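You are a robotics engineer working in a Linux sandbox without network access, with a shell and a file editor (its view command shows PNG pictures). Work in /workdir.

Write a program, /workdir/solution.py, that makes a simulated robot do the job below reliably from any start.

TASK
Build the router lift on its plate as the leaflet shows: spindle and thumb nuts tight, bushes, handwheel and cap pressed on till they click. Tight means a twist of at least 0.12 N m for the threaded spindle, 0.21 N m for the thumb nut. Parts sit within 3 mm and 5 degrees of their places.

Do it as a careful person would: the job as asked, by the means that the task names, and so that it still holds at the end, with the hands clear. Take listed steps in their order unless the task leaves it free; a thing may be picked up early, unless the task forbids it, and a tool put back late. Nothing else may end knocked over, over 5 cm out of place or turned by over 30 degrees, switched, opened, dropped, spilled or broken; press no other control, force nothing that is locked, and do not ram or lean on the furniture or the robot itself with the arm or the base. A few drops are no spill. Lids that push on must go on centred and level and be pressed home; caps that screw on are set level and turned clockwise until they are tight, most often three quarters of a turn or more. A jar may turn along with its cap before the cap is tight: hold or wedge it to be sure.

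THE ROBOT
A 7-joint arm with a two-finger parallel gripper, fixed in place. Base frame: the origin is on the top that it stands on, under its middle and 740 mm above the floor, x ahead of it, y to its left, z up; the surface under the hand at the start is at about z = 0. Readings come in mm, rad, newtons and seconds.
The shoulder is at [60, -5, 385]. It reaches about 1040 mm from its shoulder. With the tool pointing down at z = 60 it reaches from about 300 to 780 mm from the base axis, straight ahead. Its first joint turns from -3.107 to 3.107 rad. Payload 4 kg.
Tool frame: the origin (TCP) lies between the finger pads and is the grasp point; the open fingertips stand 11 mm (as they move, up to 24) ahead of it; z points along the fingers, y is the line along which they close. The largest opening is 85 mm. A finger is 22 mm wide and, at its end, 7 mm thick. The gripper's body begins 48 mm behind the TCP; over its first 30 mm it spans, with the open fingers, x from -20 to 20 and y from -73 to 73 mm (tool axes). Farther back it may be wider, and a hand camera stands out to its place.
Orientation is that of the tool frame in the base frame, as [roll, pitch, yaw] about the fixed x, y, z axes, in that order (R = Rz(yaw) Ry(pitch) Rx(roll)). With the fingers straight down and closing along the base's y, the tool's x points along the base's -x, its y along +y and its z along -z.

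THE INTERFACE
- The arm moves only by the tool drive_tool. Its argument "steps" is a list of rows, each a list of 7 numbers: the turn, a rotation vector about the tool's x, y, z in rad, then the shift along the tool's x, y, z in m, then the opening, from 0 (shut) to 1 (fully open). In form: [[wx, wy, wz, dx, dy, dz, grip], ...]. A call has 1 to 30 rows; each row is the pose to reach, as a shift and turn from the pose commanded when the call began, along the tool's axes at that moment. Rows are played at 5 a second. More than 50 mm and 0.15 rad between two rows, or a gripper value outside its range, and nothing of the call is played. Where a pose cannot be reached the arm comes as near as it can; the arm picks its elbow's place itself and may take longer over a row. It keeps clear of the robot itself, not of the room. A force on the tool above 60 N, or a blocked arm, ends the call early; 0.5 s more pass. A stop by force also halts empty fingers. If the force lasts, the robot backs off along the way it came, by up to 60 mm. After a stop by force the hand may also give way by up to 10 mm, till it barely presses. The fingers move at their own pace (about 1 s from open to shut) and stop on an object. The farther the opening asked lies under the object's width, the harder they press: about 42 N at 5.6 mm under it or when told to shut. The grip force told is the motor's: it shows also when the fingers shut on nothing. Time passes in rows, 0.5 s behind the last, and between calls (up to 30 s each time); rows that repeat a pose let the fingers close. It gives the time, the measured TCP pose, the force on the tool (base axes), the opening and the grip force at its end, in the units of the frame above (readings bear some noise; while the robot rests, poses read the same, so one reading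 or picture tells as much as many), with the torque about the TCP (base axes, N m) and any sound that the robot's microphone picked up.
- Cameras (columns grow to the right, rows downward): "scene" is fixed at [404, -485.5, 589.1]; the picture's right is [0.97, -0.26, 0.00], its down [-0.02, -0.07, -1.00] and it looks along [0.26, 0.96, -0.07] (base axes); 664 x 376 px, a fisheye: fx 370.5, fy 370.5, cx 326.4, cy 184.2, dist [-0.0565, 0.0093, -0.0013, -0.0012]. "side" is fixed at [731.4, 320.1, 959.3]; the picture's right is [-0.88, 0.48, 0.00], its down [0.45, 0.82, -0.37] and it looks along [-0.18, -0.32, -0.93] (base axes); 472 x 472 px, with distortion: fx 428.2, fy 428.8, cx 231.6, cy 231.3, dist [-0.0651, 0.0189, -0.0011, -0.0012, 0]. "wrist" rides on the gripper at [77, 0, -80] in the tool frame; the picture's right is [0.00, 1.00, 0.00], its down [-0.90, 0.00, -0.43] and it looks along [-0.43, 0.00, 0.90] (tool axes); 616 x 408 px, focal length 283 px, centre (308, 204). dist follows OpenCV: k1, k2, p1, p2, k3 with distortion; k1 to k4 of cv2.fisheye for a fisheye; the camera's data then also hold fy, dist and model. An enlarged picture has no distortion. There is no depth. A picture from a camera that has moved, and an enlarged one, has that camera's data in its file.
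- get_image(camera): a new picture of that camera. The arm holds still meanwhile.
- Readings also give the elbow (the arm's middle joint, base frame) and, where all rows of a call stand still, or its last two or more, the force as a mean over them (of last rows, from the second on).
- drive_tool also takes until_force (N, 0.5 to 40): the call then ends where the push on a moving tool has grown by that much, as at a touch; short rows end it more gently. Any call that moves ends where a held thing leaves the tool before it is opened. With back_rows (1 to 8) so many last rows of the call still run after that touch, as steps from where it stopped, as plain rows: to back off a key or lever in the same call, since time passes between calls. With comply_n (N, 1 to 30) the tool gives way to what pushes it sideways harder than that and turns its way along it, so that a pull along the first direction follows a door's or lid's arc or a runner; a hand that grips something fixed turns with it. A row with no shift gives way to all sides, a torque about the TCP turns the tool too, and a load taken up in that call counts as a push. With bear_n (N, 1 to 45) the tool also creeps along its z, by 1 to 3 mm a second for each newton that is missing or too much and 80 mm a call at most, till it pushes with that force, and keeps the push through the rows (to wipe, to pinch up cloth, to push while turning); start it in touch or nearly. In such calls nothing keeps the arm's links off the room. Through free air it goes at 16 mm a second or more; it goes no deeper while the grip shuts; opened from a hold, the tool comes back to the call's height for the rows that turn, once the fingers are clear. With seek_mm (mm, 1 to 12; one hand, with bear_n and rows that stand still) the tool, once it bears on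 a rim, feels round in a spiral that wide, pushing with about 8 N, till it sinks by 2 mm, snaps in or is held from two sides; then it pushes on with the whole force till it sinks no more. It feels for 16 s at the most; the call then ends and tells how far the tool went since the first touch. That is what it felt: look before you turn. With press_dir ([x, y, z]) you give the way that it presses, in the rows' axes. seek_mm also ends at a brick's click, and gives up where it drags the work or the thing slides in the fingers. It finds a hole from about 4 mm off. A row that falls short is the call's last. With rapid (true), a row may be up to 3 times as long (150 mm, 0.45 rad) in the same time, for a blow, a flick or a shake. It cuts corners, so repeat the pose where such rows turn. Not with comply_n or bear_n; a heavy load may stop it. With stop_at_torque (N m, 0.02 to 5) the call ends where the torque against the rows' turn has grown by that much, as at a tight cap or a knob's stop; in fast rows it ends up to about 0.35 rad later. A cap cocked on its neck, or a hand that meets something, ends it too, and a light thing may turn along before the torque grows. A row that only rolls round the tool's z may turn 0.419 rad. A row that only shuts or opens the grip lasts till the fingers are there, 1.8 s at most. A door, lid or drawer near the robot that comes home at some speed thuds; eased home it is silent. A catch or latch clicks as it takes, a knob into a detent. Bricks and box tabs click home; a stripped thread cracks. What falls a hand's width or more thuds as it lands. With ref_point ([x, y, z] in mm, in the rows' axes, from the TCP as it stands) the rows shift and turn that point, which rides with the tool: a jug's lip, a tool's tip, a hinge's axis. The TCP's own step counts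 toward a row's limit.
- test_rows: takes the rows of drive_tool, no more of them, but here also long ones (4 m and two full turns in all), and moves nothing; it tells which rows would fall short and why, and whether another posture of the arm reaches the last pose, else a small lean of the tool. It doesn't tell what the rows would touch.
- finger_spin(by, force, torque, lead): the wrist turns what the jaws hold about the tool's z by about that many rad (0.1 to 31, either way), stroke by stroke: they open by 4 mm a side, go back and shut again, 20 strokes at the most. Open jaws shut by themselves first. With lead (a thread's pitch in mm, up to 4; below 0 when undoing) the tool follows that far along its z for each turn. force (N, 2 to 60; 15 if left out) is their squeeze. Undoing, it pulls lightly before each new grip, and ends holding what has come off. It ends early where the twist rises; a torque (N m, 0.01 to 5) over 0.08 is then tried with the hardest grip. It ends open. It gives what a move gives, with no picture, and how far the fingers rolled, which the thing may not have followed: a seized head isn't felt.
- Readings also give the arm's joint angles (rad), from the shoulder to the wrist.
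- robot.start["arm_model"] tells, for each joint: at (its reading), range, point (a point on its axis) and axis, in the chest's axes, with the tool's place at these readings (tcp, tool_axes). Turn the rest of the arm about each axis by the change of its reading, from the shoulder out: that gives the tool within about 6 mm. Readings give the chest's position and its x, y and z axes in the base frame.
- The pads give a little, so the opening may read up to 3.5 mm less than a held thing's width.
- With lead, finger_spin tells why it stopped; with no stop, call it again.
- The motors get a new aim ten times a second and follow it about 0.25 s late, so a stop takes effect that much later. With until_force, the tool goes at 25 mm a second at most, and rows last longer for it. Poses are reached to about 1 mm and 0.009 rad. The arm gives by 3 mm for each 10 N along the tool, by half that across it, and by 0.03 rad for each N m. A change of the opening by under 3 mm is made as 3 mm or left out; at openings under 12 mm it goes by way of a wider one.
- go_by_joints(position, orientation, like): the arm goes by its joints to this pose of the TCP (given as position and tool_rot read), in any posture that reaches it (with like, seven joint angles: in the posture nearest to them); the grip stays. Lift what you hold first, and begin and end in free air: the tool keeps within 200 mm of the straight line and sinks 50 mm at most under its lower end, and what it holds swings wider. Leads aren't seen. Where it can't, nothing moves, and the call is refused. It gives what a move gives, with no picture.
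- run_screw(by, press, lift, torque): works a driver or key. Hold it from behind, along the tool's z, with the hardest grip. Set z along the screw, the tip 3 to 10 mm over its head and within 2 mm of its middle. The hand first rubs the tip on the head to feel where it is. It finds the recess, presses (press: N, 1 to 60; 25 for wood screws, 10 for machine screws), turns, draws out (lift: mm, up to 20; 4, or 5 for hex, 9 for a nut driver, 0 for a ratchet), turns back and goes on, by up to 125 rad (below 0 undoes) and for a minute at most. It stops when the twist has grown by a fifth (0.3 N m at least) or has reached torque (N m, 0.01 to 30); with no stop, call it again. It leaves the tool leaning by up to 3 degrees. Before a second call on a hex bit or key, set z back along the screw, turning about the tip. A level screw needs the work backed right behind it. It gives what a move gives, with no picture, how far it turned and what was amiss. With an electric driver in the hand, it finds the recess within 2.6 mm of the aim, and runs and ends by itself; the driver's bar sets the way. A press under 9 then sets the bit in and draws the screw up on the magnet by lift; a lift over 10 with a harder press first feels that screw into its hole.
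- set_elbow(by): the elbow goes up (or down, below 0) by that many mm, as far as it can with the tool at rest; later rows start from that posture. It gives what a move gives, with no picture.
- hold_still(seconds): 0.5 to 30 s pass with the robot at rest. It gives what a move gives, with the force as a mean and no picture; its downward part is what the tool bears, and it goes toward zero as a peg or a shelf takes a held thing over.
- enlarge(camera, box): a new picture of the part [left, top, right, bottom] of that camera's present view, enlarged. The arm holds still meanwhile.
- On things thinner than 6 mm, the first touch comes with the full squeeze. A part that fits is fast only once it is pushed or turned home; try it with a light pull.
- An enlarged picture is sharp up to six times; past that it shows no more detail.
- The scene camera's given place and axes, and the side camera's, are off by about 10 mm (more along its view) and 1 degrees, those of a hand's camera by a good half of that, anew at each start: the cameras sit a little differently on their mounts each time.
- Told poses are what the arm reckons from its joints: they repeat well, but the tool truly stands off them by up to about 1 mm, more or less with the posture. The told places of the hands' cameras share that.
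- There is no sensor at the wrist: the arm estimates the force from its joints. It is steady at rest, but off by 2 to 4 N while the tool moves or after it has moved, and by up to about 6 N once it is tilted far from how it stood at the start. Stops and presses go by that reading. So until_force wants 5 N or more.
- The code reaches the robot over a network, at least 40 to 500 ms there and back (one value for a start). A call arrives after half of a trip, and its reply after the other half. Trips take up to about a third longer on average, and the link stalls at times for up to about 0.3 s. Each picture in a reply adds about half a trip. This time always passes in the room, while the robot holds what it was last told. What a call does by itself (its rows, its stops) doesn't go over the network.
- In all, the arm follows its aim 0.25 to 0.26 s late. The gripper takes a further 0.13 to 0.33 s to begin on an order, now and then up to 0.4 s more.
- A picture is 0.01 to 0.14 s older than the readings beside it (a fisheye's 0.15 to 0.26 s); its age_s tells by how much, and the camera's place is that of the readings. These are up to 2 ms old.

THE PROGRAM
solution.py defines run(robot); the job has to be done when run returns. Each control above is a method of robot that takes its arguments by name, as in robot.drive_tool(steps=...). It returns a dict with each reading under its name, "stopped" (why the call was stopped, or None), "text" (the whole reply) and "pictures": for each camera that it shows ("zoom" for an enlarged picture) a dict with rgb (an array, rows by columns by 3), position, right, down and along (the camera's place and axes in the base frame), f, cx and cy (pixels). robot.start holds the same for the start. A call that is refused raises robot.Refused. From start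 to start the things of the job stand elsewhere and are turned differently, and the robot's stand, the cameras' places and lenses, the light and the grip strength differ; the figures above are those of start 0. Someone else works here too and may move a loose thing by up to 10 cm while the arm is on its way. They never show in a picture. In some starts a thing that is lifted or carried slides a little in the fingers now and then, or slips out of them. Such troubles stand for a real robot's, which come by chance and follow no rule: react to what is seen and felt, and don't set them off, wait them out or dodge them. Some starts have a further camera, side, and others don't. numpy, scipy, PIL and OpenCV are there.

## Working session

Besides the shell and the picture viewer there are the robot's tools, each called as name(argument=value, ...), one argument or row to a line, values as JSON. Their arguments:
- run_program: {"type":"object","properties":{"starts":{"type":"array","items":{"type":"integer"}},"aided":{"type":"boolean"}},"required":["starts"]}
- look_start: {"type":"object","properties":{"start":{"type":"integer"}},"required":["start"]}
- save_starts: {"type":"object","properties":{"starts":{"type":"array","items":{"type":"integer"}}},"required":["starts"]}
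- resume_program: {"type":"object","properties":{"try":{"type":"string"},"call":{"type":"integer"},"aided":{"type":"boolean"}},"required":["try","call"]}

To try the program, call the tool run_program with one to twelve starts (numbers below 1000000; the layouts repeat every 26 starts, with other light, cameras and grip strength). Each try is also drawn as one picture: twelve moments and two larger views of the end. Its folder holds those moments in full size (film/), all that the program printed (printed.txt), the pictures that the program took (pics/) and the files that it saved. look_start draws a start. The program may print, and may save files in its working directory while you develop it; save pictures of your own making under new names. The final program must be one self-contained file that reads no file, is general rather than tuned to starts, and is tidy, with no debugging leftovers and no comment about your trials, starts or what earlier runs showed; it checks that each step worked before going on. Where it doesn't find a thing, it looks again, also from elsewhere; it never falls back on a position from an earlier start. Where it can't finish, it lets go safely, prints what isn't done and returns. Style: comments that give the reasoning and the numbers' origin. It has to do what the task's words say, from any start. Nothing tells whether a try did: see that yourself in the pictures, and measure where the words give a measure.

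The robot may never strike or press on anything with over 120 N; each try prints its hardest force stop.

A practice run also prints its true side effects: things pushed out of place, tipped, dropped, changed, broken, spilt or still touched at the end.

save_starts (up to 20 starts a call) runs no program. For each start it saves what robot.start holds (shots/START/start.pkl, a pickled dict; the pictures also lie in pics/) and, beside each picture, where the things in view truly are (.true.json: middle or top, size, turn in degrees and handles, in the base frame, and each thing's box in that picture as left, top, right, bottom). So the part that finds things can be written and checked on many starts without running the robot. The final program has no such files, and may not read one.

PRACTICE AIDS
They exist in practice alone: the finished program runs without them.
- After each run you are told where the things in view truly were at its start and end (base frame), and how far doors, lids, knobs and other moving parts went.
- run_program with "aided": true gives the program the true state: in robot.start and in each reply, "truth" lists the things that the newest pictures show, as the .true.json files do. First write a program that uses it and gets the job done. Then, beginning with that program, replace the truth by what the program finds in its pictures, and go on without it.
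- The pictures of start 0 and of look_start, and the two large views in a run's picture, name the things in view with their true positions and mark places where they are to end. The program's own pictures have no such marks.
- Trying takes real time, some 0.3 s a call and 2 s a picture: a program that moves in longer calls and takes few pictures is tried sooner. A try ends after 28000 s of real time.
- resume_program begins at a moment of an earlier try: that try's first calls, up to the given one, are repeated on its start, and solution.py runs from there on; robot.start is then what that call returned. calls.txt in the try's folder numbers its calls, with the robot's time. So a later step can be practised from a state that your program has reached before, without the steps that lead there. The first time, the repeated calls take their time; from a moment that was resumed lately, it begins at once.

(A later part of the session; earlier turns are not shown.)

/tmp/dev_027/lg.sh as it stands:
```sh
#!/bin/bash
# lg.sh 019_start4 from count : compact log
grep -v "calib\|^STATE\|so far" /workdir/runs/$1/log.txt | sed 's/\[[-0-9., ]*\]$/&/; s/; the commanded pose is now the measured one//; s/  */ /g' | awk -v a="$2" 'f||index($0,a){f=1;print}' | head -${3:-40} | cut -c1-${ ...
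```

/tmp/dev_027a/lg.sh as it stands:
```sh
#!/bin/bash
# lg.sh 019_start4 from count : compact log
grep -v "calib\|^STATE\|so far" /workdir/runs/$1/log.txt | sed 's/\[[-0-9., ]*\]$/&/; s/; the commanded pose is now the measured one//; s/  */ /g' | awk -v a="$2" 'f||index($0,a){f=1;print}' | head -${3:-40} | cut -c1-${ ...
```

```bash
cd /workdir/dev; sed -n 420,916p p5_job.py; cat p6_run.py
```

```text
                break
        _, pose, self.top_view = best
        return None if pose is None else self.settled(pose)

    def is_other(self, pose):
        """Whether something else is known to be where the part seems to be, such as its twin."""
        return any(np.linalg.norm(top_of(thing, its) - top_of(self.part, pose)) < 5
                   or thing is self.part and np.linalg.norm((its - pose)[:2, 3]) < 10 for thing, its in self.others)

    def inspect(self, guesses):
        """Two close looks at a place where the part may lie: (their shares, its pose, the look from above)."""
        arm, part, guess = self.arm, self.part, guesses[0]
        centre = centre_of(part, guess)
        self.go_above(centre)
        above = arm.look(apply(guess, part.hull), 20)
        relief = self.relief(centre)
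        level_with, resting = ([pose for _, pose in candidates(above, part, above.project(centre), floor, 20)]
                               for floor in (lowest(part, guess), relief.floors(centre[None])[0]))
        guesses += level_with[:6]
        if not part.either_way and not part.is_bar:
            guesses += [flipped(part, pose) for pose in level_with[:2]]
        # The second look is from the side on which the lift doesn't hide it; far from the lift,
        # from the side that keeps the hand over the board.
        away = centre - self.on_plate(0, 30)[:3, 3]
        away *= 1 if np.linalg.norm(away[:2]) < 220 else -1
        self.go_beside(centre, max(outward(centre) + np.array([-1.4, 1.4]), key=lambda yaw: level(yaw) @ away))
        beside = arm.look(np.vstack([apply(shift(z=z) @ guess, part.hull) for z in (-15, 15)]), 12)
        facing = spin(np.arctan2(*(beside.camera - above.camera)[1::-1, 3]))
        floor = min(relief.floors(apply(guess, part.hull))[0], self.board)
        doubts, fits = (4, 4, 15, 0.15, 0.15, 0.15), []
        # A wide search for its height may end on the lift's edges, so the floor's is also tried alone.
        for pose, span in (*product(guesses, [25]), *product(resting[:2], [4])):
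            axes = shift(*centre_of(part, pose))
            pose = sweep(above, part, pose, (8, 8, 0, 0, 0, 0.04 * is_long(part)), 0.6, axes)
            pose = refine([above], part, pose, doubts, (1.5, 1, 0.6), axes=axes)
            # The arm stands off its told poses by up to 1 mm, so the looks may disagree sideways.
            axes = shift(*centre_of(part, pose)) @ facing
            pose = sweep(beside, part, pose, (0, 1.5, span, 0.006 * span, 0.006 * span, 0), 0.8, axes)
            back = -axes[:3, 1] * apply(inverse(axes), centre_of(part, pose))[1]
            views = [above, beside.shifted(back)]
            pose = refine(views, part, shift(*back) @ pose, doubts, (1.5, 1, 0.6, 0.4, 0.3), axes=axes)
            shares = np.array([view.share(part, pose) for view in views]) * (lowest(part, pose) > floor - 7)
            # Of two attitudes that match alike, the one that explains more edges is right.
            sizes = [np.sqrt(len(view.outline_of(part, pose).points)) for view in views]
            fits.append(((shares - 0.2) @ sizes, shares.sum(), pose))
        _, shares, pose = max(fits, key=first)
        note("above", above, part, pose, [fit[1] for fit in fits])
        note("beside", beside, part, pose, shares, apply(inverse(self.plate), centre_of(part, pose)), tilt_of(pose))
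        return shares, pose, above

    def settled(self, pose):
        """A pose that was seen, mended by what is known: things stand square, and on a floor."""
        part = self.part
        if part.either_way and pose[2, 2] < 0:
            pose = flipped(part, pose)
        if slant(pose) < 0.06 and part.height < 40:
            axes = shift(*centre_of(part, pose))
            pose = axes @ frame(turn=np.cross(pose[:3, 2], UP * np.sign(pose[2, 2]))) @ inverse(axes) @ pose
        floors = self.relief(pose[:3, 3]).floors(apply(pose, part.hull))
        above = lowest(part, pose) - floors
        off = above[0] if above[0] < 0 else min(above, key=abs)
        return shift(z=-off) @ pose if off < 2 and (off > -2 or above[0] < 0) else pose

    def grasps(self, pose, relief):
        """Ways to take the part as it lies."""
        part, centre, in_kit = self.part, centre_of(self.part, pose), self.in_kit(pose)
        # The fingers close level and across its axis.
        if part.is_bar or slant(pose) > 0.12:
            yaws = (heading(pose) if part.is_bar else np.arctan2(pose[1, 2], pose[0, 2])) + np.array([0, np.pi])
        else:
            yaws = outward(centre) + np.arange(-10, 11) * 0.25
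        # A long part that lies may also be taken lower down, but only to be laid in the open;
        # and the bridge that has left its rests, between two of its holes.
        slides = [(0, 0, 0)]
        if part.height > 100 and slant(pose) > 0.5:
            slides += [(0, 0, -40)]
        elif part is BRIDGE and not in_kit:
            slides += [(x, 0, 0) for x in (-70, -35, 35, 70)]
        for yaw, slide in product(yaws, slides):
            usable = (lean for lean in leans(part.lean)
                      if self.comes_down_on(tool_down(centre + 10 * UP, yaw, lean), part))
            for lean in islice(usable, 1) if in_kit or part.is_bar else leans(part.lean, 0.158):
                tool = tool_down((0, 0, 0), yaw, lean)
                standing = upright_lean(inverse(tool) @ pose)
                tilt, next_lean = setting_down(standing)
                if slide[2] and not tilt:
                    continue
                # The tips must stay above its floor both now and when it is set down again.
                next_up = tool[:3, :3] @ tool_down((0, 0, 0), yaw, next_lean)[2, :3]
                floors = [(next_up, (apply(pose, part.hull) @ next_up).min() + 0.7) if tilt else band_floor(part, pose)]
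                floors += [] if in_kit else [(UP, lowest(part, pose) + 0.7)]
                tool = grasp(part, pose @ shift(*slide), tool, floors)
                rounds = 0 if goes_in(part, standing) else 1 + abs(tilt) / (np.pi / 2)
                failed = any(abs(tool - other)[:3, 3].max() < 8 and abs(tool - other)[:3, :3].max() < 0.3
                             for other in self.failed)
                # Weighed against mm of room: turning the hand, leaning it, further rounds of setting the
                # part down, a tumble as it is set down, a grasp off its middle, and one that has failed.
                cost = (abs(wrap(yaw - outward(centre))) + 5 * min(abs(standing - part.lean), 1) + 6 * rounds
                        + 20 * abs(wrap(standing + tilt - next_lean)) + abs(slide[0]) / 5 + 15 * failed)
                for spare in (14, 7):
                    room = relief.room(arm_balls(tool, part.width + spare))
                    yield Grasp(min(room, spare / 1.4) - cost, room, tool, part.width + spare, pose)

    def in_kit(self, pose):
        """Whether the part is where the board keeps it; there the fingers are sure to have room."""
        return np.linalg.norm(pose[:3, 3] - self.kit[:3, 3]) < 5 and slant(pose) < 0.1

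    def come_down(self, ready, opening):
        """Travels to a pose in a place that is less well known, and feels the way down to it."""
        self.travel(self.above(ready), opening)
        if self.arm.feel(ready, 5, 12):
            raise Trouble("something is in the hand's way")

    def drag(self, pose, relief, grasps):
        """Where the fingers can't get round the part, their shut tips bear on its top and draw it
        the shortest way to where they can."""
        arm, part, top = self.arm, self.part, top_of(self.part, pose)
        body = as_balls(apply(pose, part.hull) + 2 * UP)
        hands = [(one.tool, arm_balls(one.tool, one.opening)[::2]) for one in grasps[1::2]]
        sides, presses = np.arange(16) * np.pi / 8, []
        spots = [top] + [top + 0.6 * part.radius * level(side) for side in sides[::2] if slant(pose) < 0.3]
        for spot, yaw, lean in product(spots, sides, (0, 0.3, 0.6, 0.9, -0.3)):
            tool = tool_down((0, 0, 0), yaw, lean)
            tool = shift(*spot - apply(tool, (-np.sign(lean) * PAD_HALF, 0, fingertip(0)))) @ tool
            if self.comes_down_on(tool):
                presses.append((np.linalg.norm(spot - top) / 3 + 5 * abs(lean), tool, arm_balls(tool, 0)))
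        presses = sorted(presses, key=lambda press: press[0] - min(relief.room(press[2]), 8))[:30]
        # Ample room for the fingers is sought first, then any. The directions lie so close that
        # one leads out of the gap between board and leaflet.
        for need, length, side in product((9, 2), np.arange(15, 200, 15), np.arange(64) * np.pi / 32):
            path = np.arange(0, length + 1, 5)[:, None] * level(side)
            blocked = min(relief.room(body, way) for way in path) < min(relief.room(body), 0) - 0.7
            roomy = (tool for tool, hand in hands if relief.room(hand, path[-1]) > need)
            # The part lags behind the tips, so the reach has to do for 0.7 of their way.
            if blocked or not any(self.comes_down_on(shift(*0.7 * path[-1]) @ tool, part) for tool in roomy):
                continue
            for _, tool, hand in presses:
                if reachable(shift(*path[-1]) @ tool) and min(relief.room(hand, way) for way in path) > 1:
                    self.come_down(shift(z=10) @ tool, 0)
                    touched = arm.feel(shift(z=centre_of(part, pose)[2] - top[2] - 3) @ tool, 1.5, 8)
                    note("drag", None, None, None, touched, arm.pose[2, 3] - tool[2, 3], length, wrap(side - self.along), lean_of(tool), arm.reply["ft_force"])
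                    if touched:
                        with suppress(Trouble):      # leaving the part may be told as a loss of it
                            arm.bear(shift(*path[-1]) @ arm.aim)
                    note("dragged", None, None, None, (arm.pose - tool)[:3, 3], arm.reply["ft_force"])
                    self.where = shift(*(arm.pose - tool)[:2, 3]) @ pose
                    arm.move(shift(z=15) @ arm.aim, step=5)
                    return
        raise Trouble("the hand can't get at it")

    def pick(self, pose):
        """Takes the part and lifts it off its peg. Tells whether it did, or could only make room."""
        arm, part, relief = self.arm, self.part, self.relief(pose[:3, 3])
        options = list(self.grasps(pose, relief))
        if part.either_way and slant(pose) > 1.2:
            options += self.grasps(flipped(part, pose), relief)
        if not options:
            raise Trouble("it lies out of reach")
        # Two grasps that failed show that there is less room than the map tells.
        free = [one for one in options if self.in_kit(pose)
                or one.room > 1 + 2 * len(self.failed) and self.comes_down_on(one.tool, part)]
        note("grasps", None, None, None, len(options), len(free), max(one.room for one in options))
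        if not free:
            self.failed = []
            self.drag(pose, relief, options)
            return False
        _, _, grip, opening, pose = max(free, key=first)
        self.failed.append(grip)
        depth = top_of(part, pose)[2] - tips_height(grip, part.width)
        note("plan", None, None, None, max(free, key=first).room, opening - part.width, wrap(heading(grip) - self.along), lean_of(grip), depth)
        ready = shift(z=depth + 20) @ grip
        if self.in_kit(pose):
            self.travel(ready, opening)
        else:
            self.come_down(ready, opening)
        # A last look: it may have been moved meanwhile. The flanks of lying steel show but faintly.
        share, seen = self.fit_standing(self.look_at_top(part, pose, 6), part, pose, 3, [self.top_view])
        if share < (0.1 if is_long(part) and slant(pose) > 0.5 else 0.25):
            if len(self.failed) == 1:
                raise Trouble("it is no longer where it was seen")
            seen = pose      # it has been found here again, so something hides it from this side
        grip = (seen @ inverse(pose) if part.is_bar else shift(*(seen - pose)[:3, 3])) @ grip
        arm.move(shift(z=depth + 4) @ grip)
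        if arm.feel(grip, 3):
            # The height of a part that lies askew is less sure, so there the touch tells the floor.
            note("met", None, None, None, arm.pose[2, 3] - grip[2, 3], arm.reply["ft_force"])
            if arm.pose[2, 3] > grip[2, 3] + (2 if slant(pose) < 0.12 else min(depth - 3, 6)):
                raise Trouble("the fingers met something")
            arm.move(shift(z=fingertip(part.width) - fingertip(arm.opening) + 0.5) @ arm.aim)
        # Off its peg, which keeps it round, the full squeeze would close the rubber's hole by 4 mm.
        arm.set_opening(part.width - 1.8 if part is BUFFER and not self.in_kit(pose) else 0)
        note("gripped", None, None, None, arm.width, arm.reply["gripper_force"], lean_of(grip), depth, heading(grip) - self.along)
        if abs(arm.width - part.width) > 5:      # the pads give by up to 3.5 mm
            raise Trouble("the fingers haven't got it by its band")
        self.failed = []
        # The pads square it and bring it to their middle.
        hold = inverse(arm.pose) @ seen
        middle = apply(hold, (*part.middle, np.mean(part.band)))
        across = hold[:3, 1] * np.sign(hold[1, 1]) if part.is_bar else (0, 1, 0) - hold[:3, 2] * hold[1, 2]
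        self.hold = frame(middle * (1, 0, 1), np.cross(across, (0, 1, 0))) @ shift(*-middle) @ hold
        self.taken_at = arm.aim
        arm.dropped = arm.clicked = self.tight = False
        arm.move(shift(z=32) @ arm.aim, step=8)
        return True

    def foot(self):
        """How high the held part's foot is over the board."""
        return (self.arm.pose @ self.hold)[2, 3] - self.board

    def release(self):
        """Opens, and keeps in mind where to look for the part first."""
        self.where = self.kit if self.arm.dropped else self.arm.pose @ self.hold
        self.hold = None
        self.arm.set_opening(self.part.width + 10)

    def lower_and_release(self, goal):
        """Sets the held part down, at a pose of the tool or where it touches first."""
        self.travel(shift(z=30) @ goal)
        self.arm.feel(shift(z=-4) @ goal, 1.5, 5)
        self.release()
        self.arm.move(shift(z=30) @ self.arm.aim, step=8)

    def set_aside(self):
        """Sets the held part on the spare spot, as near to upright as the tool may lean. The arm
        then reaches in from the plate's +x side, and a lying part's top points there."""
        tilt, lean = setting_down(upright_lean(self.hold))
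        backwards = lean > 0.3 or lean > -0.3 and tilt > 0
        goal = tool_down((0, 0, 0), self.along + np.pi * backwards, lean)
        pose = goal @ self.hold
        foot = np.r_[centre_of(self.part, pose)[:2], lowest(self.part, pose)]
        self.lower_and_release(shift(*(self.on_plate(*SPARE)[:3, 3] - foot)) @ goal)

    def let_go(self):
        """After trouble: puts a part that is still held back where it was, and opens."""
< truncated lines 235-238 >
...(self.taken_at)
        if self.hold is not None:
            self.release()
        arm.set_opening(max(arm.opening, self.part.width + 10))


# ---------------------------------------------------------------- building


class Builder(Hand):
    """Puts the parts in their places and makes them fast."""

    def tool_for(self, target):
        """The tool's pose that stands the held part on a target."""
        if self.part.is_bar:
            poses = [target @ spin(turn) @ inverse(self.hold) for turn in (0, np.pi)[:1 + self.part.either_way]]
            return min(poses, key=lambda pose: abs(wrap(heading(pose) - outward(pose[:, 3]))))
        tilt = tool_down((0, 0, 0), self.entry_yaw, upright_lean(self.hold))
        return shift(*(target[:3, 3] - apply(tilt, self.hold[:3, 3]))) @ tilt

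    def work_yaw(self):
        """Towards the ends of the row the hand turns outwards by 45 degrees, which keeps it off
        both the row and the router's hole."""
        return self.front + np.sign(self.step.x) * np.pi / 4

    def plan_entry(self):
        """Finds the yaw for putting the held part in, if there is one: a hand that leans may have
        to turn from the usual one, to reach the place and to keep off the lift."""
        part, rest = self.part, self.on_plate(self.step.x, 0, self.step.rest)
        relief = self.relief(rest[:3, 3])
        for turn in sorted(np.arange(-6, 7) * 0.25, key=abs):
            self.entry_yaw = self.work_yaw() + turn
            tool = self.tool_for(rest)
            if part.is_bar or self.comes_down_on(tool, part) and relief.room(arm_balls(tool, part.width + 10)) > 2:
                return True
        return False

    def on_shank(self):
        """Whether the spindle has slid so far that the fingers have its 8 mm shank, not its 12 mm thread."""
        return self.part is SPINDLE and self.arm.width < 9.5

    def line_up(self, mouth, trust):
        """Holds the part over and behind the mouth, where the camera sees both: how the part sits
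        in the fingers, as it may have slid, and where the mouth is, which is returned."""
        arm, part, guide = self.arm, self.part, self.step.guide
        back = 0 if part.is_bar else part.radius + guide.mouth_radius + 3
        self.travel(self.tool_for(shift(*(20 * UP - back * level(self.entry_yaw))) @ mouth))
        if self.on_shank():
            # Its thread, which ends at 93 mm, has left the pads; the carriage has stopped it at 20 mm lower.
            tips = apply(inverse(self.hold), (0, 0, fingertip(arm.width)))[2]
            self.hold = self.hold @ shift(z=min(tips - 96, 0))
        views = [arm.look(apply(arm.pose @ self.hold, part.hull), 9)]
        guess = views[0].tool @ self.hold
        axes = frame(apply(guess, (*part.middle, np.mean(part.band))), views[0].tool[:3, :3])
        doubts = np.array([3, 0.7, 3, 0.02 if part.is_bar else 0.01, 0.1, 0.02 if part.is_bar else 0])
        # Bare steel shows faint edges, so a slide is believed only if it fits better by `trust`.
        pose = refine(views, part, guess, doubts * (0.3, 1, 0.3, 1, 0.1, 1), (1, 0.6, 0.4, 0.3), guess, axes)
        fits = [(views[0].share(part, pose) + trust, pose)]
        for spans, pitch in (((4, 1, 4, 0, 0.04, 0), 0.5), ((10, 1, 10, 0, 0.25, 0), 1.0)):
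            pose = sweep(views[0], part, guess, spans, pitch, axes)
            pose = refine(views, part, pose, doubts, (1.5, 1, 0.6, 0.4, 0.3), guess, axes)
            fits.append((views[0].share(part, pose), pose))
        _, pose = max(fits, key=first)
        note("held " + part.name, views[0], part, pose, [fit[0] for fit in fits], (inverse(axes) @ pose @ inverse(guess) @ axes)[:3, 3], turn_of(inverse(axes) @ pose @ inverse(guess) @ axes), arm.width)
        if views[0].share(part, pose) < 0.33:
            raise Trouble("it doesn't show in the fingers")
        if not part.is_bar:
            rim = circle(guide.mouth_radius, 0).points
            views.append(arm.look(np.vstack([apply(mouth, rim), pose[:3, 3]]), 9))
            pose = refine(views, part, pose, doubts * (0.3, 1, 0.3, 1, 0.2, 1), (0.4, 0.3), axes=axes)
            share, seen = self.fit_standing(views[1], guide, mouth @ shift(z=-guide.height), 5)
            if share > 0.4:
                mouth = shift(*(seen - mouth)[:2, 3]) @ mouth
        self.hold = inverse(views[0].tool) @ pose
        return mouth

    def is_down(self):
        """Whether the held part has got to its rest, or the fingertips to where they would then be."""
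        step, tips = self.step, tips_height(self.arm.pose, self.part.width) - self.board
        return min(self.foot(), tips - self.part.deepest) < step.rest + min(3, 0.6 * (step.mouth - step.rest))

    def insert(self):
        """Brings the held part in at the mouth and down to its rest."""
        arm, step = self.arm, self.step
        mouth = self.on_plate(step.x, 0, step.mouth)
        for trust in (0.1, 0.03, 0):
            mouth = self.line_up(mouth, trust)
            arm.move(self.tool_for(shift(z=20) @ mouth), self.tool_for(shift(z=4) @ shift(*np.r_[INJECT(self), 0]) @ mouth), step=15)
            # Slowly through the mouth, then faster.
            touched = arm.feel(shift(z=-min(11, step.mouth + 6 - step.rest)) @ arm.aim, 1.3)
            note("entry", None, None, None, touched, self.foot(), (arm.pose @ self.hold)[:2, 3] - mouth[:2, 3], arm.reply["ft_force"])
            for _ in range(3):
                if not touched:
                    touched = arm.feel(shift(z=step.rest - 1.5 - self.foot()) @ arm.aim, 3, 10)
                    note("down", None, None, None, touched, self.foot(), arm.reply["ft_force"])
                if self.is_down():
                    return mouth
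                stuck = self.foot()
                arm.seek()
                note("seek", None, None, None, stuck, self.foot(), (arm.pose @ self.hold)[:2, 3] - mouth[:2, 3], arm.reply["ft_force"])
                touched = self.is_down()
                if not touched and self.foot() > stuck - 0.7:
                    break
        raise Trouble("it finds no way in")

    def press(self, axis):
        """Presses the part home with the fingertips, till it clicks. Push fits take up to 30 N."""
        arm, opening = self.arm, self.step.press
        top = np.r_[axis[:2], self.place[2, 3] + self.part.height + fingertip(opening)]
        ready = tool_down(top + 10 * UP, self.work_yaw())
        self.hand_over(shift(z=12) @ ready)
        arm.opening = opening
        for force in (30, 40, 40):
            arm.move(ready, step=10)
            arm.feel(shift(z=-10 - 0.5 * force) @ ready, 1.2, force)
            note("press", None, None, None, arm.pose[2, 3] - top[2], arm.reply["ft_force"], arm.clicked, arm.width, arm.reply["gripper_force"])
            with suppress(Trouble):      # leaving the part may be told as a loss of it
                arm.move(ready, step=5)
            if arm.clicked:
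                # A finger that brushed a rod on the way up would draw it out.
                note("pressed", None, None, None, arm.width, arm.reply["gripper_force"])
                arm.set_opening(self.part.width + 10)
                return
        raise Trouble("it doesn't click")

    def hand_over(self, goal):
        """Takes the open hand to a pose over the part: directly, if it has just let go of it."""
        arm = self.arm
        if np.linalg.norm((arm.aim - goal)[:3, 3]) < 70:
            arm.move(at_height(arm.aim, goal[2, 3] + 5), goal, step=12)
        else:
            self.travel(goal, self.part.width + 10)

    def start_thread(self, mouth):
        """Turns a part that is held off the tool's axis a quarter turn about its own, so that its
        thread holds it while the hand grips anew."""
        arm, pitch = self.arm, self.step.thread.pitch
        axis, start = shift(*mouth[:3, 3]), shift(z=-1) @ arm.aim
        arm.play([axis @ shift(z=-pitch * turn / (2 * np.pi)) @ spin(-turn) @ inverse(axis) @ start
                  for turn in np.arange(0, 1.6, 0.1)])

    def screw(self, pose):
        """Turns the part, which stands at this pose, clockwise till it is tight."""
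        arm, part, (pitch, least) = self.arm, self.part, self.step.thread
        if self.hold is None:
            grip = grasp(part, pose, tool_down((0, 0, 0), self.work_yaw()), [band_floor(part, pose)])
            self.hand_over(shift(z=part.band[1] - part.band[0] + 8) @ grip)
            if arm.feel(grip, 3) and arm.pose[2, 3] > grip[2, 3] + 2:
                raise Trouble("the fingers met something")
        self.hold, self.where = None, pose
        for _ in range(6):
            reply = arm.call("finger_spin", by=31, force=40, torque=1.4 * least, lead=pitch)
            arm.opening = arm.width
            note("spun", None, None, None, reply["stopped"], arm.pose[2, 3], reply["fingers rolled"])
            reached = re.search(r"about ([\d.]+) N m", reply["stopped"] or "")
            if "torque asked for" in (reply["stopped"] or "") or reached and float(reached[1]) > 1.2 * least:
                self.tight = True
                return
        raise Trouble("it doesn't get tight")

    def is_seated(self):
        """Looks from the side, where its height shows, and if need be from more sides."""
        part, place = self.part, self.place
        for turn in (0, 0.4, -0.8, 0.8):
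            self.go_beside(centre_of(part, place), self.front + turn)
            view = self.look_at_top(part, place, 10)
            pose = sweep(view, part, place, (1, 1, 6, 0, 0, 0), 0.4)
            pose = refine([view], part, pose, (0.5, 0.5, 4, 0, 0, 0.02 if part.is_bar else 0), prior=place)
            off = (inverse(place) @ pose)[:3, 3]
            note("seated " + part.name, view, part, pose, view.share(part, pose), off)
            if view.share(part, pose) > 0.35 and abs(off[2]) < 2.4:
                return True
            if not turn:
                # The plate has 3 mm of play in its fixture, and from the side a shift passes for height.
                seen = self.sight(part, place, 0.35)
                place = place if seen is None else at_height(seen, place[2, 3])
        return False

    def straighten_rod(self, x):
        """The rods have play in their bosses, and tightening the spindle leans them. Shutting the
        fingers on a rod's top at its true place stands it up, so that the bridge finds it."""
        place = self.on_plate(x, 0, 10)
        for _ in range(3):
            rod = self.sight(ROD, place, 0.65)      # an empty bush alone matches by 0.5
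            if rod is None:
                raise Trouble("a guide rod has come out")
            if np.linalg.norm((rod - place)[:2, 3]) < 1.1:
                return
            yaw = np.arctan2(*(rod - place)[1::-1, 3]) + np.pi / 2
            yaw = min(yaw, yaw + np.pi, key=lambda angle: abs(wrap(angle - self.front)))
            grip = tool_down(apply(place, (0, 0, ROD.height - 8 + fingertip(ROD.width))), yaw)
            self.travel(shift(z=16) @ grip, 30)
            self.arm.feel(grip, 3)
            self.arm.set_opening(0)
            self.arm.set_opening(30)

    def ready_for_bridge(self):
        """The bridge goes over both studs with 0.6 mm to spare, and the plate has play in its
        fixture: takes the plate's pose anew from the studs, and stands the rods up."""
        studs = [self.sight(STUD, self.on_plate(x)) for x in (-STUD_X, STUD_X)]
        if all(stud is not None for stud in studs):
            left, right = (stud[:3, 3] for stud in studs)
            note("studs", None, None, None, (left + right) / 2 - self.plate[:3, 3], np.arctan2(*(right - left)[1::-1]) - self.along)
            self.plate = frame((*((left + right) / 2)[:2], self.board), (0, 0, np.arctan2(*(right - left)[1::-1])))
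        self.straighten_rod(-ROD_X)
        self.straighten_rod(ROD_X)

    def attempt(self, pose):
        """One go with the part that lies at this pose. Tells whether it is now in its place and
        fast, or has only been brought to where it can be taken better."""
        step, part = self.step, self.part
        off = top_of(part, pose) - top_of(part, self.place)
        is_on = np.linalg.norm(off[:2]) < 4 and tilt_of(pose) < 0.05 and off[2] < step.rest - step.seat + 2.5
        if not is_on or not (step.press is not None or step.thread) and off[2] > 2:
            if not self.pick(pose):
                return False
            lean = upright_lean(self.hold)
            if not (goes_in(part, lean) and self.plan_entry()):
                self.set_aside()
                return False
            mouth = self.insert()
            pose = at_height(mouth, self.board + self.foot())
            askew = slant(self.arm.aim) > 0.03 or np.linalg.norm((self.arm.aim - mouth)[:2, 3]) > 1.2 or self.on_shank()
            if step.thread and askew and abs(lean) < 0.35:
                self.start_thread(mouth)
            if not step.thread or askew:
                self.release()
            if step.thread and abs(lean) >= 0.35:
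                return False
        if step.thread and not self.tight:
            self.screw(pose)
        if step.press is not None and not self.arm.clicked:
            self.press(pose[:3, 3])
        self.where = self.place
        if not self.is_seated():
            raise Trouble("it doesn't sit in its place")
        return True

    def install(self, number):
        """Does one step. Whatever goes amiss, the part is looked for anew and the step taken up
        from how it lies; standing up a fallen part takes up to five of these rounds."""
        self.begin(number)
        trouble, setbacks = "it doesn't get to its place", 0
        for count in range(16):
            try:
                if self.part is BRIDGE and (count == 0 or re.search("no way in|guide rod", trouble)):
                    self.ready_for_bridge()
                pose = next((pose for pose in self.sightings(setbacks) if pose is not None), None)
                if pose is None:
                    trouble = "it is nowhere to be seen"
                    break
                self.where = pose
                if self.attempt(pose):
                    return
                setbacks = 0
            except Trouble as reason:
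                say("TROUBLE", reason)
                trouble, setbacks = str(reason), setbacks + 1
                self.let_go()
        raise Trouble(trouble)


def run(robot):
    arm, done = Arm(robot), 0
    try:
        arm.move(at_height(arm.pose, HIGH))
        builder = Builder(arm, calibrate(arm, find_plate(arm)))
        while done < len(STEPS):
            builder.install(done)
            done += 1
    except Trouble as reason:
        print(f"Stopped, because {reason}. Not done:", ", ".join(step.part.name for step in STEPS[done:]))
    else:
        print("The router lift is built.")
    with suppress(Trouble):
        arm.move(within_reach(at_height(arm.aim, max(arm.aim[2, 3], 260))), overhead(arm.aim))
```

```bash
cd /workdir/dev; cat p4_parts.py; cat dbg.py; cat mk.sh mk11.sh; cat t11.py; cat pl0.txt; cat final.py
```

```text
# ---------------------------------------------------------------- the parts


class Round:
    """A turned part. Its frame stands on the middle of its foot, with z up its axis.

    profile: the corners (radius, z) of its outside, from foot to top.
    bore: (radius, from z, to z) of its hole; marks: further rings that show on its faces.
    band: (from z, to z) of where the fingers take it. Their tips go no lower, as they would meet
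    what it is set on, unless `deepest` tells how low they may go."""

    middle, lean, is_bar = (0, 0), 0.0, False

    def __init__(self, name, profile, band, bore=None, marks=(), either_way=False, deepest=None):
        self.name, self.band, self.bore, self.either_way = name, band, bore, either_way
        self.profile, self.deepest = np.array(profile, float), band[0] if deepest is None else deepest
        self.radius, self.height = self.profile.max(0)
        self.width = 2 * self.radius_at(np.mean(band))
        self.mouth_radius = bore[0] if bore else self.radius
        rings = [corner for corner in profile if corner[0] > 0] + list(marks)
        if bore:
            rings += [(bore[0], z) for z in bore[1:]]
        self.rings = join(circle(*ring) for ring in rings)
        self.hull = self.rings.points
        self.solids = [self.hull]

    def radius_at(self, z):
        return np.interp(z, self.profile[:, 1], self.profile[:, 0], left=0, right=0)

    def seen_from(self, eye):
        """Its rings and flanks, as far as it doesn't hide them itself."""
        towards, distance = np.arctan2(eye[1], eye[0]), np.hypot(eye[0], eye[1])
        pieces = [self.rings]
        for (radius, low), (above, high) in zip(self.profile, self.profile[1:]):
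            if radius == above < distance and high > low:
                for angle in towards + np.arccos(radius / distance) * np.array([-1, 1]):
                    spot = (radius * np.cos(angle), radius * np.sin(angle))
                    pieces.append(line((*spot, low), (*spot, high), 1.5))
        outline = join(pieces)
        rays = eye - outline.points
        rays /= np.linalg.norm(rays, axis=1, keepdims=True)
        probes = outline.points[:, None] + rays[:, None] * np.geomspace(0.4, self.height + 2 * self.radius, 18)[:, None]
        out, z = np.hypot(probes[..., 0], probes[..., 1]), probes[..., 2]
        solid = out < self.radius_at(z) - 0.03
        if self.bore:
            solid &= (out > self.bore[0] + 0.03) | (z < self.bore[1]) | (z > self.bore[2])
        return outline.only(~solid.any(1))

    def attitudes(self):
        """Every way it may lie, tilt by tilt, so finely that its ends move 2.5 mm from one to the next."""
        size = np.hypot(self.radius, self.height / 2)
        for tilt in np.radians(np.arange(0, 91 if self.either_way else 181, 15)):
            count = max(1, int(2 * np.pi * np.sin(tilt) * size / 2.5))
            yield [spin(2 * np.pi * k / count) @ frame(turn=(0, tilt, 0)) for k in range(count)]


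class Bar:
    """A flat part that is taken across its width, at `middle`. Its frame is the plate's when it
    is in place, lifted to its underside. `pieces` are convex outlines that cover its top."""

    is_bar = True

    def __init__(self, name, top, pieces, middle, width, band, either_way, lean=0.0):
        self.name, self.top, self.middle, self.width, self.band = name, top, middle, width, band
        self.either_way, self.lean, self.height = either_way, lean, top.points[0, 2]
        self.deepest, self.mouth_radius = band[0], 11
        self.solids = [piece.points for piece in pieces]
        self.hull = np.vstack([top.points, top.points * (1, 1, 0)])
        self.radius = np.hypot(*top.points[:, :2].T).max()

    def seen_from(self, eye):
        return self.top

    def attitudes(self):
        yield [spin(angle) for angle in np.arange(0, np.pi if self.either_way else 2 * np.pi, 2.5 / self.radius)]


def barrel(radius, low, high, bevel=(0.6, 0.6)):
    """The corners of a cylinder whose edges are bevelled by (width, height)."""
    return [(radius - bevel[0], low), (radius, low + bevel[1]), (radius, high - bevel[1]), (radius - bevel[0], high)]


def flanged(radius, length, flange, height):
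    """The corners of a sleeve with a flange of a larger radius on top."""
    return barrel(radius, 0, length)[:2] + [(radius, length)] + barrel(flange, length, height)


def carriage(z=22):
    """A bar with the bushes' holes and the spindle's hexagon nut, and the router's ring in front."""
    ring, edge = circle(42.6, z, 0, -52), rectangle(-83, 83, -19, 26, z)
    sixths = np.arange(6) * np.pi / 3
    hexagons = [polygon(radius * np.c_[np.sin(sixths), np.cos(sixths)], z, 1.5) for radius in (11.1, 6.25)]
    top = join([circle(9.25, z, -ROD_X), circle(9.25, z, ROD_X), circle(32.35, z, 0, -52), *hexagons,
                ring.only(ring.points[:, 1] < -21),
                edge.only((edge.points[:, 1] > -19) | (abs(edge.points[:, 0]) > 28))])
    return Bar("carriage", top, (ring, edge), (0, 2.3), 47.8, (11, 22), either_way=False, lean=0.15)


def bridge(z=10):
    """A bar with holes for the studs, the rods and the collar."""
    holes = ((4.56, -STUD_X), (6.68, -ROD_X), (8.2, 0), (6.68, ROD_X), (4.56, STUD_X))
    top = join([rectangle(-120, 120, -16, 16, z)] + [circle(radius, z, x) for radius, x in holes])
    return Bar("bridge", top, (top,), (0, 0), 32, (2, 10), either_way=True)


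BEARING = Round("thrust bearing", barrel(12.95, 0, 12), (5.5, 11.4), (4.48, 0, 12),
                [(radius, z) for radius in (6.97, 10.45) for z in (0, 12)], either_way=True)
ROD = Round("guide rod", barrel(5.99, 0, 118, (1.5, 2.5)), (96, 115), either_way=True)
BUFFER = Round("rubber buffer", barrel(19.92, 0, 8), (1, 7.4), (6.55, 0, 8), either_way=True)
BUSH = Round("bush", flanged(8.96, 20, 12.5, 28), (20.6, 27.4), (6.3, 0, 28), deepest=18)
SPINDLE = Round("threaded spindle", [(2.8, 0), (3.98, 2), (3.98, 27.5), (5.97, 29.5), (5.97, 91), (3.98, 93),
                                     (3.98, 143), (2.8, 145)], (78, 90))
TUBE = Round("pillar tube", barrel(8.96, 0, 108), (86, 107), (4.55, 0, 108), either_way=True)
COLLAR = Round("brass collar", flanged(7.97, 10, 11.95, 18), (11.5, 17.4), (4.25, 0, 18))
WASHER = Round("pillar washer", barrel(10.95, 0, 3), (0.6, 2.4), (4.4, 0, 3), either_way=True, deepest=-2.5)
SCALE = Round("scale ring", barrel(19.95, 0, 9), (2, 8.4), (4.4, 0, 9), either_way=True)
NUT = Round("thumb nut", flanged(7.97, 4, 14.65, 14), (4, 13.4), (4.2, 0, 14))
WHEEL = Round("handwheel", [(10.7, 0), (10.7, 20)] + barrel(27.95, 20, 35), (21, 34.4), (9.3, 27, 35))
CAP = Round("hub cap", [(9, 0), (9, 4), (12.98, 4), (12.98, 13), (0, 16)], (5.5, 13))
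CARRIAGE, BRIDGE = carriage(), bridge()
# What is fixed on the plate, in the plate's heights.
CUP = Round("cup", [(16.95, 10), (16.95, 21.4), (16.4, 22)], (10, 21), (13.3, 18, 22))
BOSS = Round("boss", [(19.92, 10), (19.92, 29.4), (19.35, 30)], (10, 29), (6.25, 10, 30))
STUD = Round("stud", [(3.95, 10), (3.95, 138.5), (3.05, 140)], (10, 138))


import pickle, time
np.set_printoptions(suppress=True, precision=3, linewidth=200)
LOG = []
CALLS = [0]
LOGF = None
def say(*a):
    global LOGF
    if LOGF is None: LOGF = open('log.txt', 'w')
    print(*a, file=LOGF, flush=True)
def note(tag, view=None, thing=None, pose=None, *values):
    k = len(LOG)
    say(f"[{k}] c{CALLS[0]} {tag}", *[np.round(v, 3) if not isinstance(v, (str, bool, np.bool_, type(None))) else v for v in values])
    item = dict(tag=tag, values=values, pose=pose)
    if view is not None:
        item.update(jpg=cv2.imencode('.jpg', view.rgb, [cv2.IMWRITE_JPEG_QUALITY, 97, cv2.IMWRITE_JPEG_SAMPLING_FACTOR, cv2.IMWRITE_JPEG_SAMPLING_FACTOR_444])[1], tool=view.tool, camera=view.camera, focal=view.focal, centre=view.centre,
                    px=None if pose is None else view.project(apply(pose, view.outline_of(thing, pose).points)))
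    LOG.append(item)
def dump():
    pickle.dump(LOG, open('log.pkl', 'wb'))
def INJECT(b): return np.zeros(2)
class Counter:
    def __init__(s, robot, n=0): s._r = robot; s.n = n; s.start = robot.start; s.Refused = robot.Refused
    def __getattr__(s, name):
        f = getattr(s._r, name)
        def g(**kw):
            s.n += 1; CALLS[0] = s.n; r = f(**kw)
            t = r.get('text', '')
            for ln in t.split('\n'):
                if ln and ln.split(':')[0] not in ('time_s','position','tool_rot','ft_force','torque','grip_width','gripper_force','joint angles','elbow','chest position','chest axes',"joints allow a turn about the tool's z of",'taken','mean force','truth') and 'times; it has' not in ln and 'mean force' not in ln and "on the row's line" not in ln:
                    say(f'   <{s.n} {name}> {ln}', r.get('joint angles', ''), r.get('position', ''))
            return r
        return g
def setup(robot, state=None):
    arm = Arm(robot)
    if state is None:
        arm.move(at_height(arm.pose, 430))
        plate = calibrate(arm, find_plate(arm))
    else:
        plate, arm.mount = map(np.array, state); arm.opening = arm.width
    say('STATE', (plate.round(6).tolist(), arm.mount.round(6).tolist()), 'call', robot.n)
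    return arm, Builder(arm, plate)
def steps(robot, arm, b, ks):
    t0=time.time()
    try:
        for k in ks:
            say('STEP',k,STEPS[k].part.name,'call',robot.n,'t',arm.reply['time_s'],'real',round(time.time()-t0))
            b.install(k)
        arm.move(at_height(arm.aim,330)); note('end',arm.look())
        print('DONE')
    except Trouble as e: print('FAILED',k,STEPS[k].part.name,e)
    finally: dump()
#!/bin/bash
cd /workdir/dev; cat p[0-9]_*.py dbg.py $1 > ../solution.py; python3 -m py_compile ../solution.py; date
#!/bin/bash
cd /workdir/dev; python3 - "$1" <<'PY'
import sys
s=open('t11.py').read().replace("exec(open('/workdir/dev/plan.py').read()) if False else None\n","").replace('__PLANS__',open(sys.argv[1]).read())
open('t11b.py','w').write(s)
PY
./mk.sh t11b.py
import os,traceback
START=int(os.getcwd().split('start')[-1].split('_')[0]) if 'start' in os.getcwd() else -1
RNG=np.random.default_rng(START+1000)
PLAN={}
def plan(carry=(),lift=(),moved=()):
    PLAN.update({k:'carry' for k in carry}); PLAN.update({k:'lift' for k in lift}); PLAN.update({k:'moved' for k in moved})
exec(open('/workdir/dev/plan.py').read()) if False else None
PLANS=__PLANS__
plan(**PLANS.get(START,{}))
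_pick=Hand.pick
def pick(self,pose):
    if not _pick(self,pose): return False
    k=[i for i,s in enumerate(STEPS) if s is self.step][0]; b=self; arm=self.arm; step=self.step
    kind=PLAN.get(k)
    if kind=='lift':
        PLAN.pop(k)
        arm.move(shift(*RNG.normal(0,1.0,2),-RNG.uniform(0,20))@arm.aim); arm.set_opening(b.part.width+14)
    elif kind=='carry':
        PLAN.pop(k)
        mouth=b.on_plate(step.x,0,max(step.mouth,0)); b.plan_entry()
        back = 0 if b.part.is_bar else b.part.radius + step.guide.mouth_radius + 3
        got=[]; arm.move=lambda *g,step=40: got.append(arm.rows(g,step)); arm.go_plainly=lambda g: None
        b.travel(b.tool_for(shift(*(20 * UP - back * level(b.work_yaw()))) @ mouth)); del arm.move, arm.go_plainly
        rows=got[0]; n=int(RNG.integers(1,len(rows)-2)); pre=max(0,n-10)
        if pre: arm.play(rows[:pre])
        st=[inverse(arm.aim)@p for p in rows[pre:n+3]]
        R=[[*turn_of(s).tolist(),*(s[:3,3]/1000).tolist(),0.0 if i+pre<n else min(1,(b.part.width+14)/85)] for i,s in enumerate(st)]
        arm.call('drive_tool',steps=R); arm.set_opening(b.part.width+14)
    else: return True
    arm.dropped=True
    raise Trouble(f'forced {kind} drop at {apply(inverse(b.plate),arm.pose[:3,3]).round(0)}')
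Hand.pick=pick
def displace(b,k,now):
    # takes the part of step k and stands it up to 10 cm from its peg
    arm=b.arm; b.begin(k)
    b.obstacles=np.vstack([apply(p,t.hull[::3]) for t,p in b.others]+[apply(b.plate,f.points) for f in FITTINGS[1:]])
    _pick(b,b.sight(b.part,b.kit))
    for _ in range(3000):
        a,r=RNG.uniform(0,6.28),RNG.uniform(35,100); xy=np.array(b.step.kit[:2])+r*level(a)[:2]
        p=b.on_plate(*xy)
        if abs(xy[0])<365 and -225<xy[1]<60 and np.linalg.norm((b.obstacles-p[:3,3])[:,:2],axis=1).min()>b.part.radius+10: break
    g=shift(*(p-b.kit)[:3,3])@b.taken_at
    b.lower_and_release(within_reach(g)); say('DISPLACED',k,b.part.name,xy.round(0))
def run(robot):
    robot=Counter(robot)
    arm,b=setup(robot); t0=time.time(); bad=[]
    try:
        for k in range(20):
            say('STEP',k,STEPS[k].part.name,'call',robot.n,'t',arm.reply['time_s'],'real',round(time.time()-t0),PLAN.get(k,''))
            if PLAN.get(k)=='moved':
                PLAN.pop(k)
                try: displace(b,k,k)
                except Trouble as e: say('displace trouble',e); b.let_go()
            n=robot.n
            try: b.install(k)
            except Trouble as e:
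                say('FAILED',k,STEPS[k].part.name,e); bad.append((k,str(e)))
                if k in (0,1,2,5,8,9,10,11): break
            except Exception: 
                say(traceback.format_exc()); bad.append((k,'CRASH')); break
        with suppress(Trouble): arm.move(within_reach(at_height(arm.aim, max(arm.aim[2, 3], 260))), overhead(arm.aim))
        note('end',arm.look())
        print('DONE' if not bad else ('FAILED',bad))
    finally: dump()
{}
import glob,re,sys
s=''.join(open(f).read() for f in sorted(glob.glob('/workdir/dev/p[0-9]_*.py')))
s=''.join(l for l in s.splitlines(True) if not re.match(r'\s*(note|say)\(',l))
s=s.replace(" @ shift(*np.r_[INJECT(self), 0])","")
s=s.replace('        self.reply = reply\n','')
assert 'INJECT' not in s and 'note(' not in s and 'say(' not in s
open(sys.argv[1] if len(sys.argv)>1 else '/workdir/solution.py','w').write(s)
compile(s,'s','exec')
for i,l in enumerate(s.splitlines(),1):
    if len(l)>120: print(i,len(l),l.strip()[:60])
print(len(s.splitlines()),'lines')
```

```bash
cd /workdir/dev; grep -n "def let_go" -A 12 p5_job.py; ./lg.sh 027_start110 "STEP 8" 40 220
```

```text
652:    def let_go(self):
653-        """After trouble: puts a part that is still held back where it was, and opens."""
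654-        arm = self.arm
655-        if self.hold is not None and not arm.dropped and arm.width > self.part.width / 2:
656-            with suppress(Trouble):
657-                self.lower_and_release(self.taken_at)
658-        if self.hold is not None:
659-            self.release()
660-        arm.set_opening(max(arm.opening, self.part.width + 10))
661-
662-
663-# ---------------------------------------------------------------- building
664-
STEP 8 threaded spindle call 307 t 618.6 real 761 
[131] c313 leaflet
[132] c315 sight threaded spindle 1.0 [ 0.093 -0.245 0.002]
[133] c315 grasps 42 42 49.375
[134] c315 plan 49.375 14.0 -1.613 -0.0 67.0
[135] c319 sight threaded spindle 0.852 [-0.002 0.034 0.436]
[136] c322 gripped 11.6 39.5 -0.0 67.0 -1.613
[137] c325 held threaded spindle [0.48 0.42 0.316] [-0.173 -0.153 0.048] [-0.011 0.001 0. ] 8.0
[138] c326 sight carriage 0.848 [-0.674 -0.022 -0.091]
[139] c328 entry False 42.225 [-5.199 -3.312] [-2.7 -1.8 1.9]
[140] c329 down False 30.528 [-2.5 -1.9 1.8]
 <330 drive_tool> heard: pop [0.227, 0.737, 0.293, 1.714, -0.25, 0.752, -0.527] [536.5, 12.3, 151.4]
 <331 drive_tool> out of reach, approached as far as the arm can: row 1 (row 1: the arm can't take that pose from this posture; short by 0.0 mm and 0.087 rad) [0.248, 0.747, 0.318, 1.703, -0.216, 0.782, -0.539] [531.4, 3
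TROUBLE the arm stopped: out of reach
[141] c335 sight threaded spindle 0.324 [3.323 0.171 0.167]
[142] c340 search 7 [85.86 85.72 84.536]
[143] c344 above [0. 0.6 0. 0.54 0.595 0.598 0.459 0.547 0. 0.578 0.543 0.551 0.357]
[144] c344 beside 0.6 [-8.86 29.841 4.911] 1.509
[145] c348 above [0.396 0.438 0. 0.329 0.4 0.373 0.339 0.498 0.387 0.482 0.507 0.387 0.467]
[146] c348 beside 0.507 [ 0.741 45.62 12.579] 1.604
[147] c352 above [0.506 0.525 0.227 0.709 0. 0.644 0.491 0. 0. 0.494 0.439 0.428 0.607]
[148] c352 beside 0.709 [-16.918 45.76 12.377] 1.657
[149] c354 sight threaded spindle 0.219 [0.08 0.362 0.004]
[150] c356 sight threaded spindle 0.365 [0.868 0.443 0.007]
[151] c361 search 7 [83.975 82.865 80.931]
[152] c367 above [0.365 0.419 0.348 0.358 0.416 0.375 0.493 0.408 0.443 0.431 0.382 0.469 0.498]
[153] c367 beside 0.498 [258.453 70.769 35.259] 1.888
[154] c371 above [0.485 0.543 0. 0.517 0.583 0.554 0.524 0.537 0.341 0.577 0.521 0.538 0.364]
[155] c371 beside 0.583 [-13.07 45.409 17.167] 1.586
[156] c375 above [0.3 0. 0.464 0. 0. 0. 0. 0. 0. 0. 0. 0.552 0.622]
[157] c375 beside 0.622 [278.597 69.932 45.282] 1.858
[158] c382 search 7 [93.67 92.456 82.984]
[159] c388 above [0.362 0.385 0.342 0.372 0.361 0.334 0.376 0. 0.376 0.371 0.351 0.428 0.517]
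[160] c388 beside 0.517 [244.516 71.056 37.159] 1.733
[161] c392 above [0.46 0.654 0.465 0.425 0.384 0.419 0.404 0.384 0.215 0.393 0.385 0.436 0. ]
[162] c392 beside 0.654 [-8.65 29.346 8.26 ] 1.505
[163] c396 above [0.435 0. 0. 0.453 0.417 0.451 0.54 0.516 0.474 0.334 0.533 0.47 0.406]
[164] c396 beside 0.54 [-5.751 30.503 59.105] 1.523
[165] c401 search 7 [90.607 88.265 87.898]
[166] c405 above [0.468 0.322 0.435 0.547 0.51 0.493 0.518 0.451 0.408 0.388 0.522 0.477 0.298]
```

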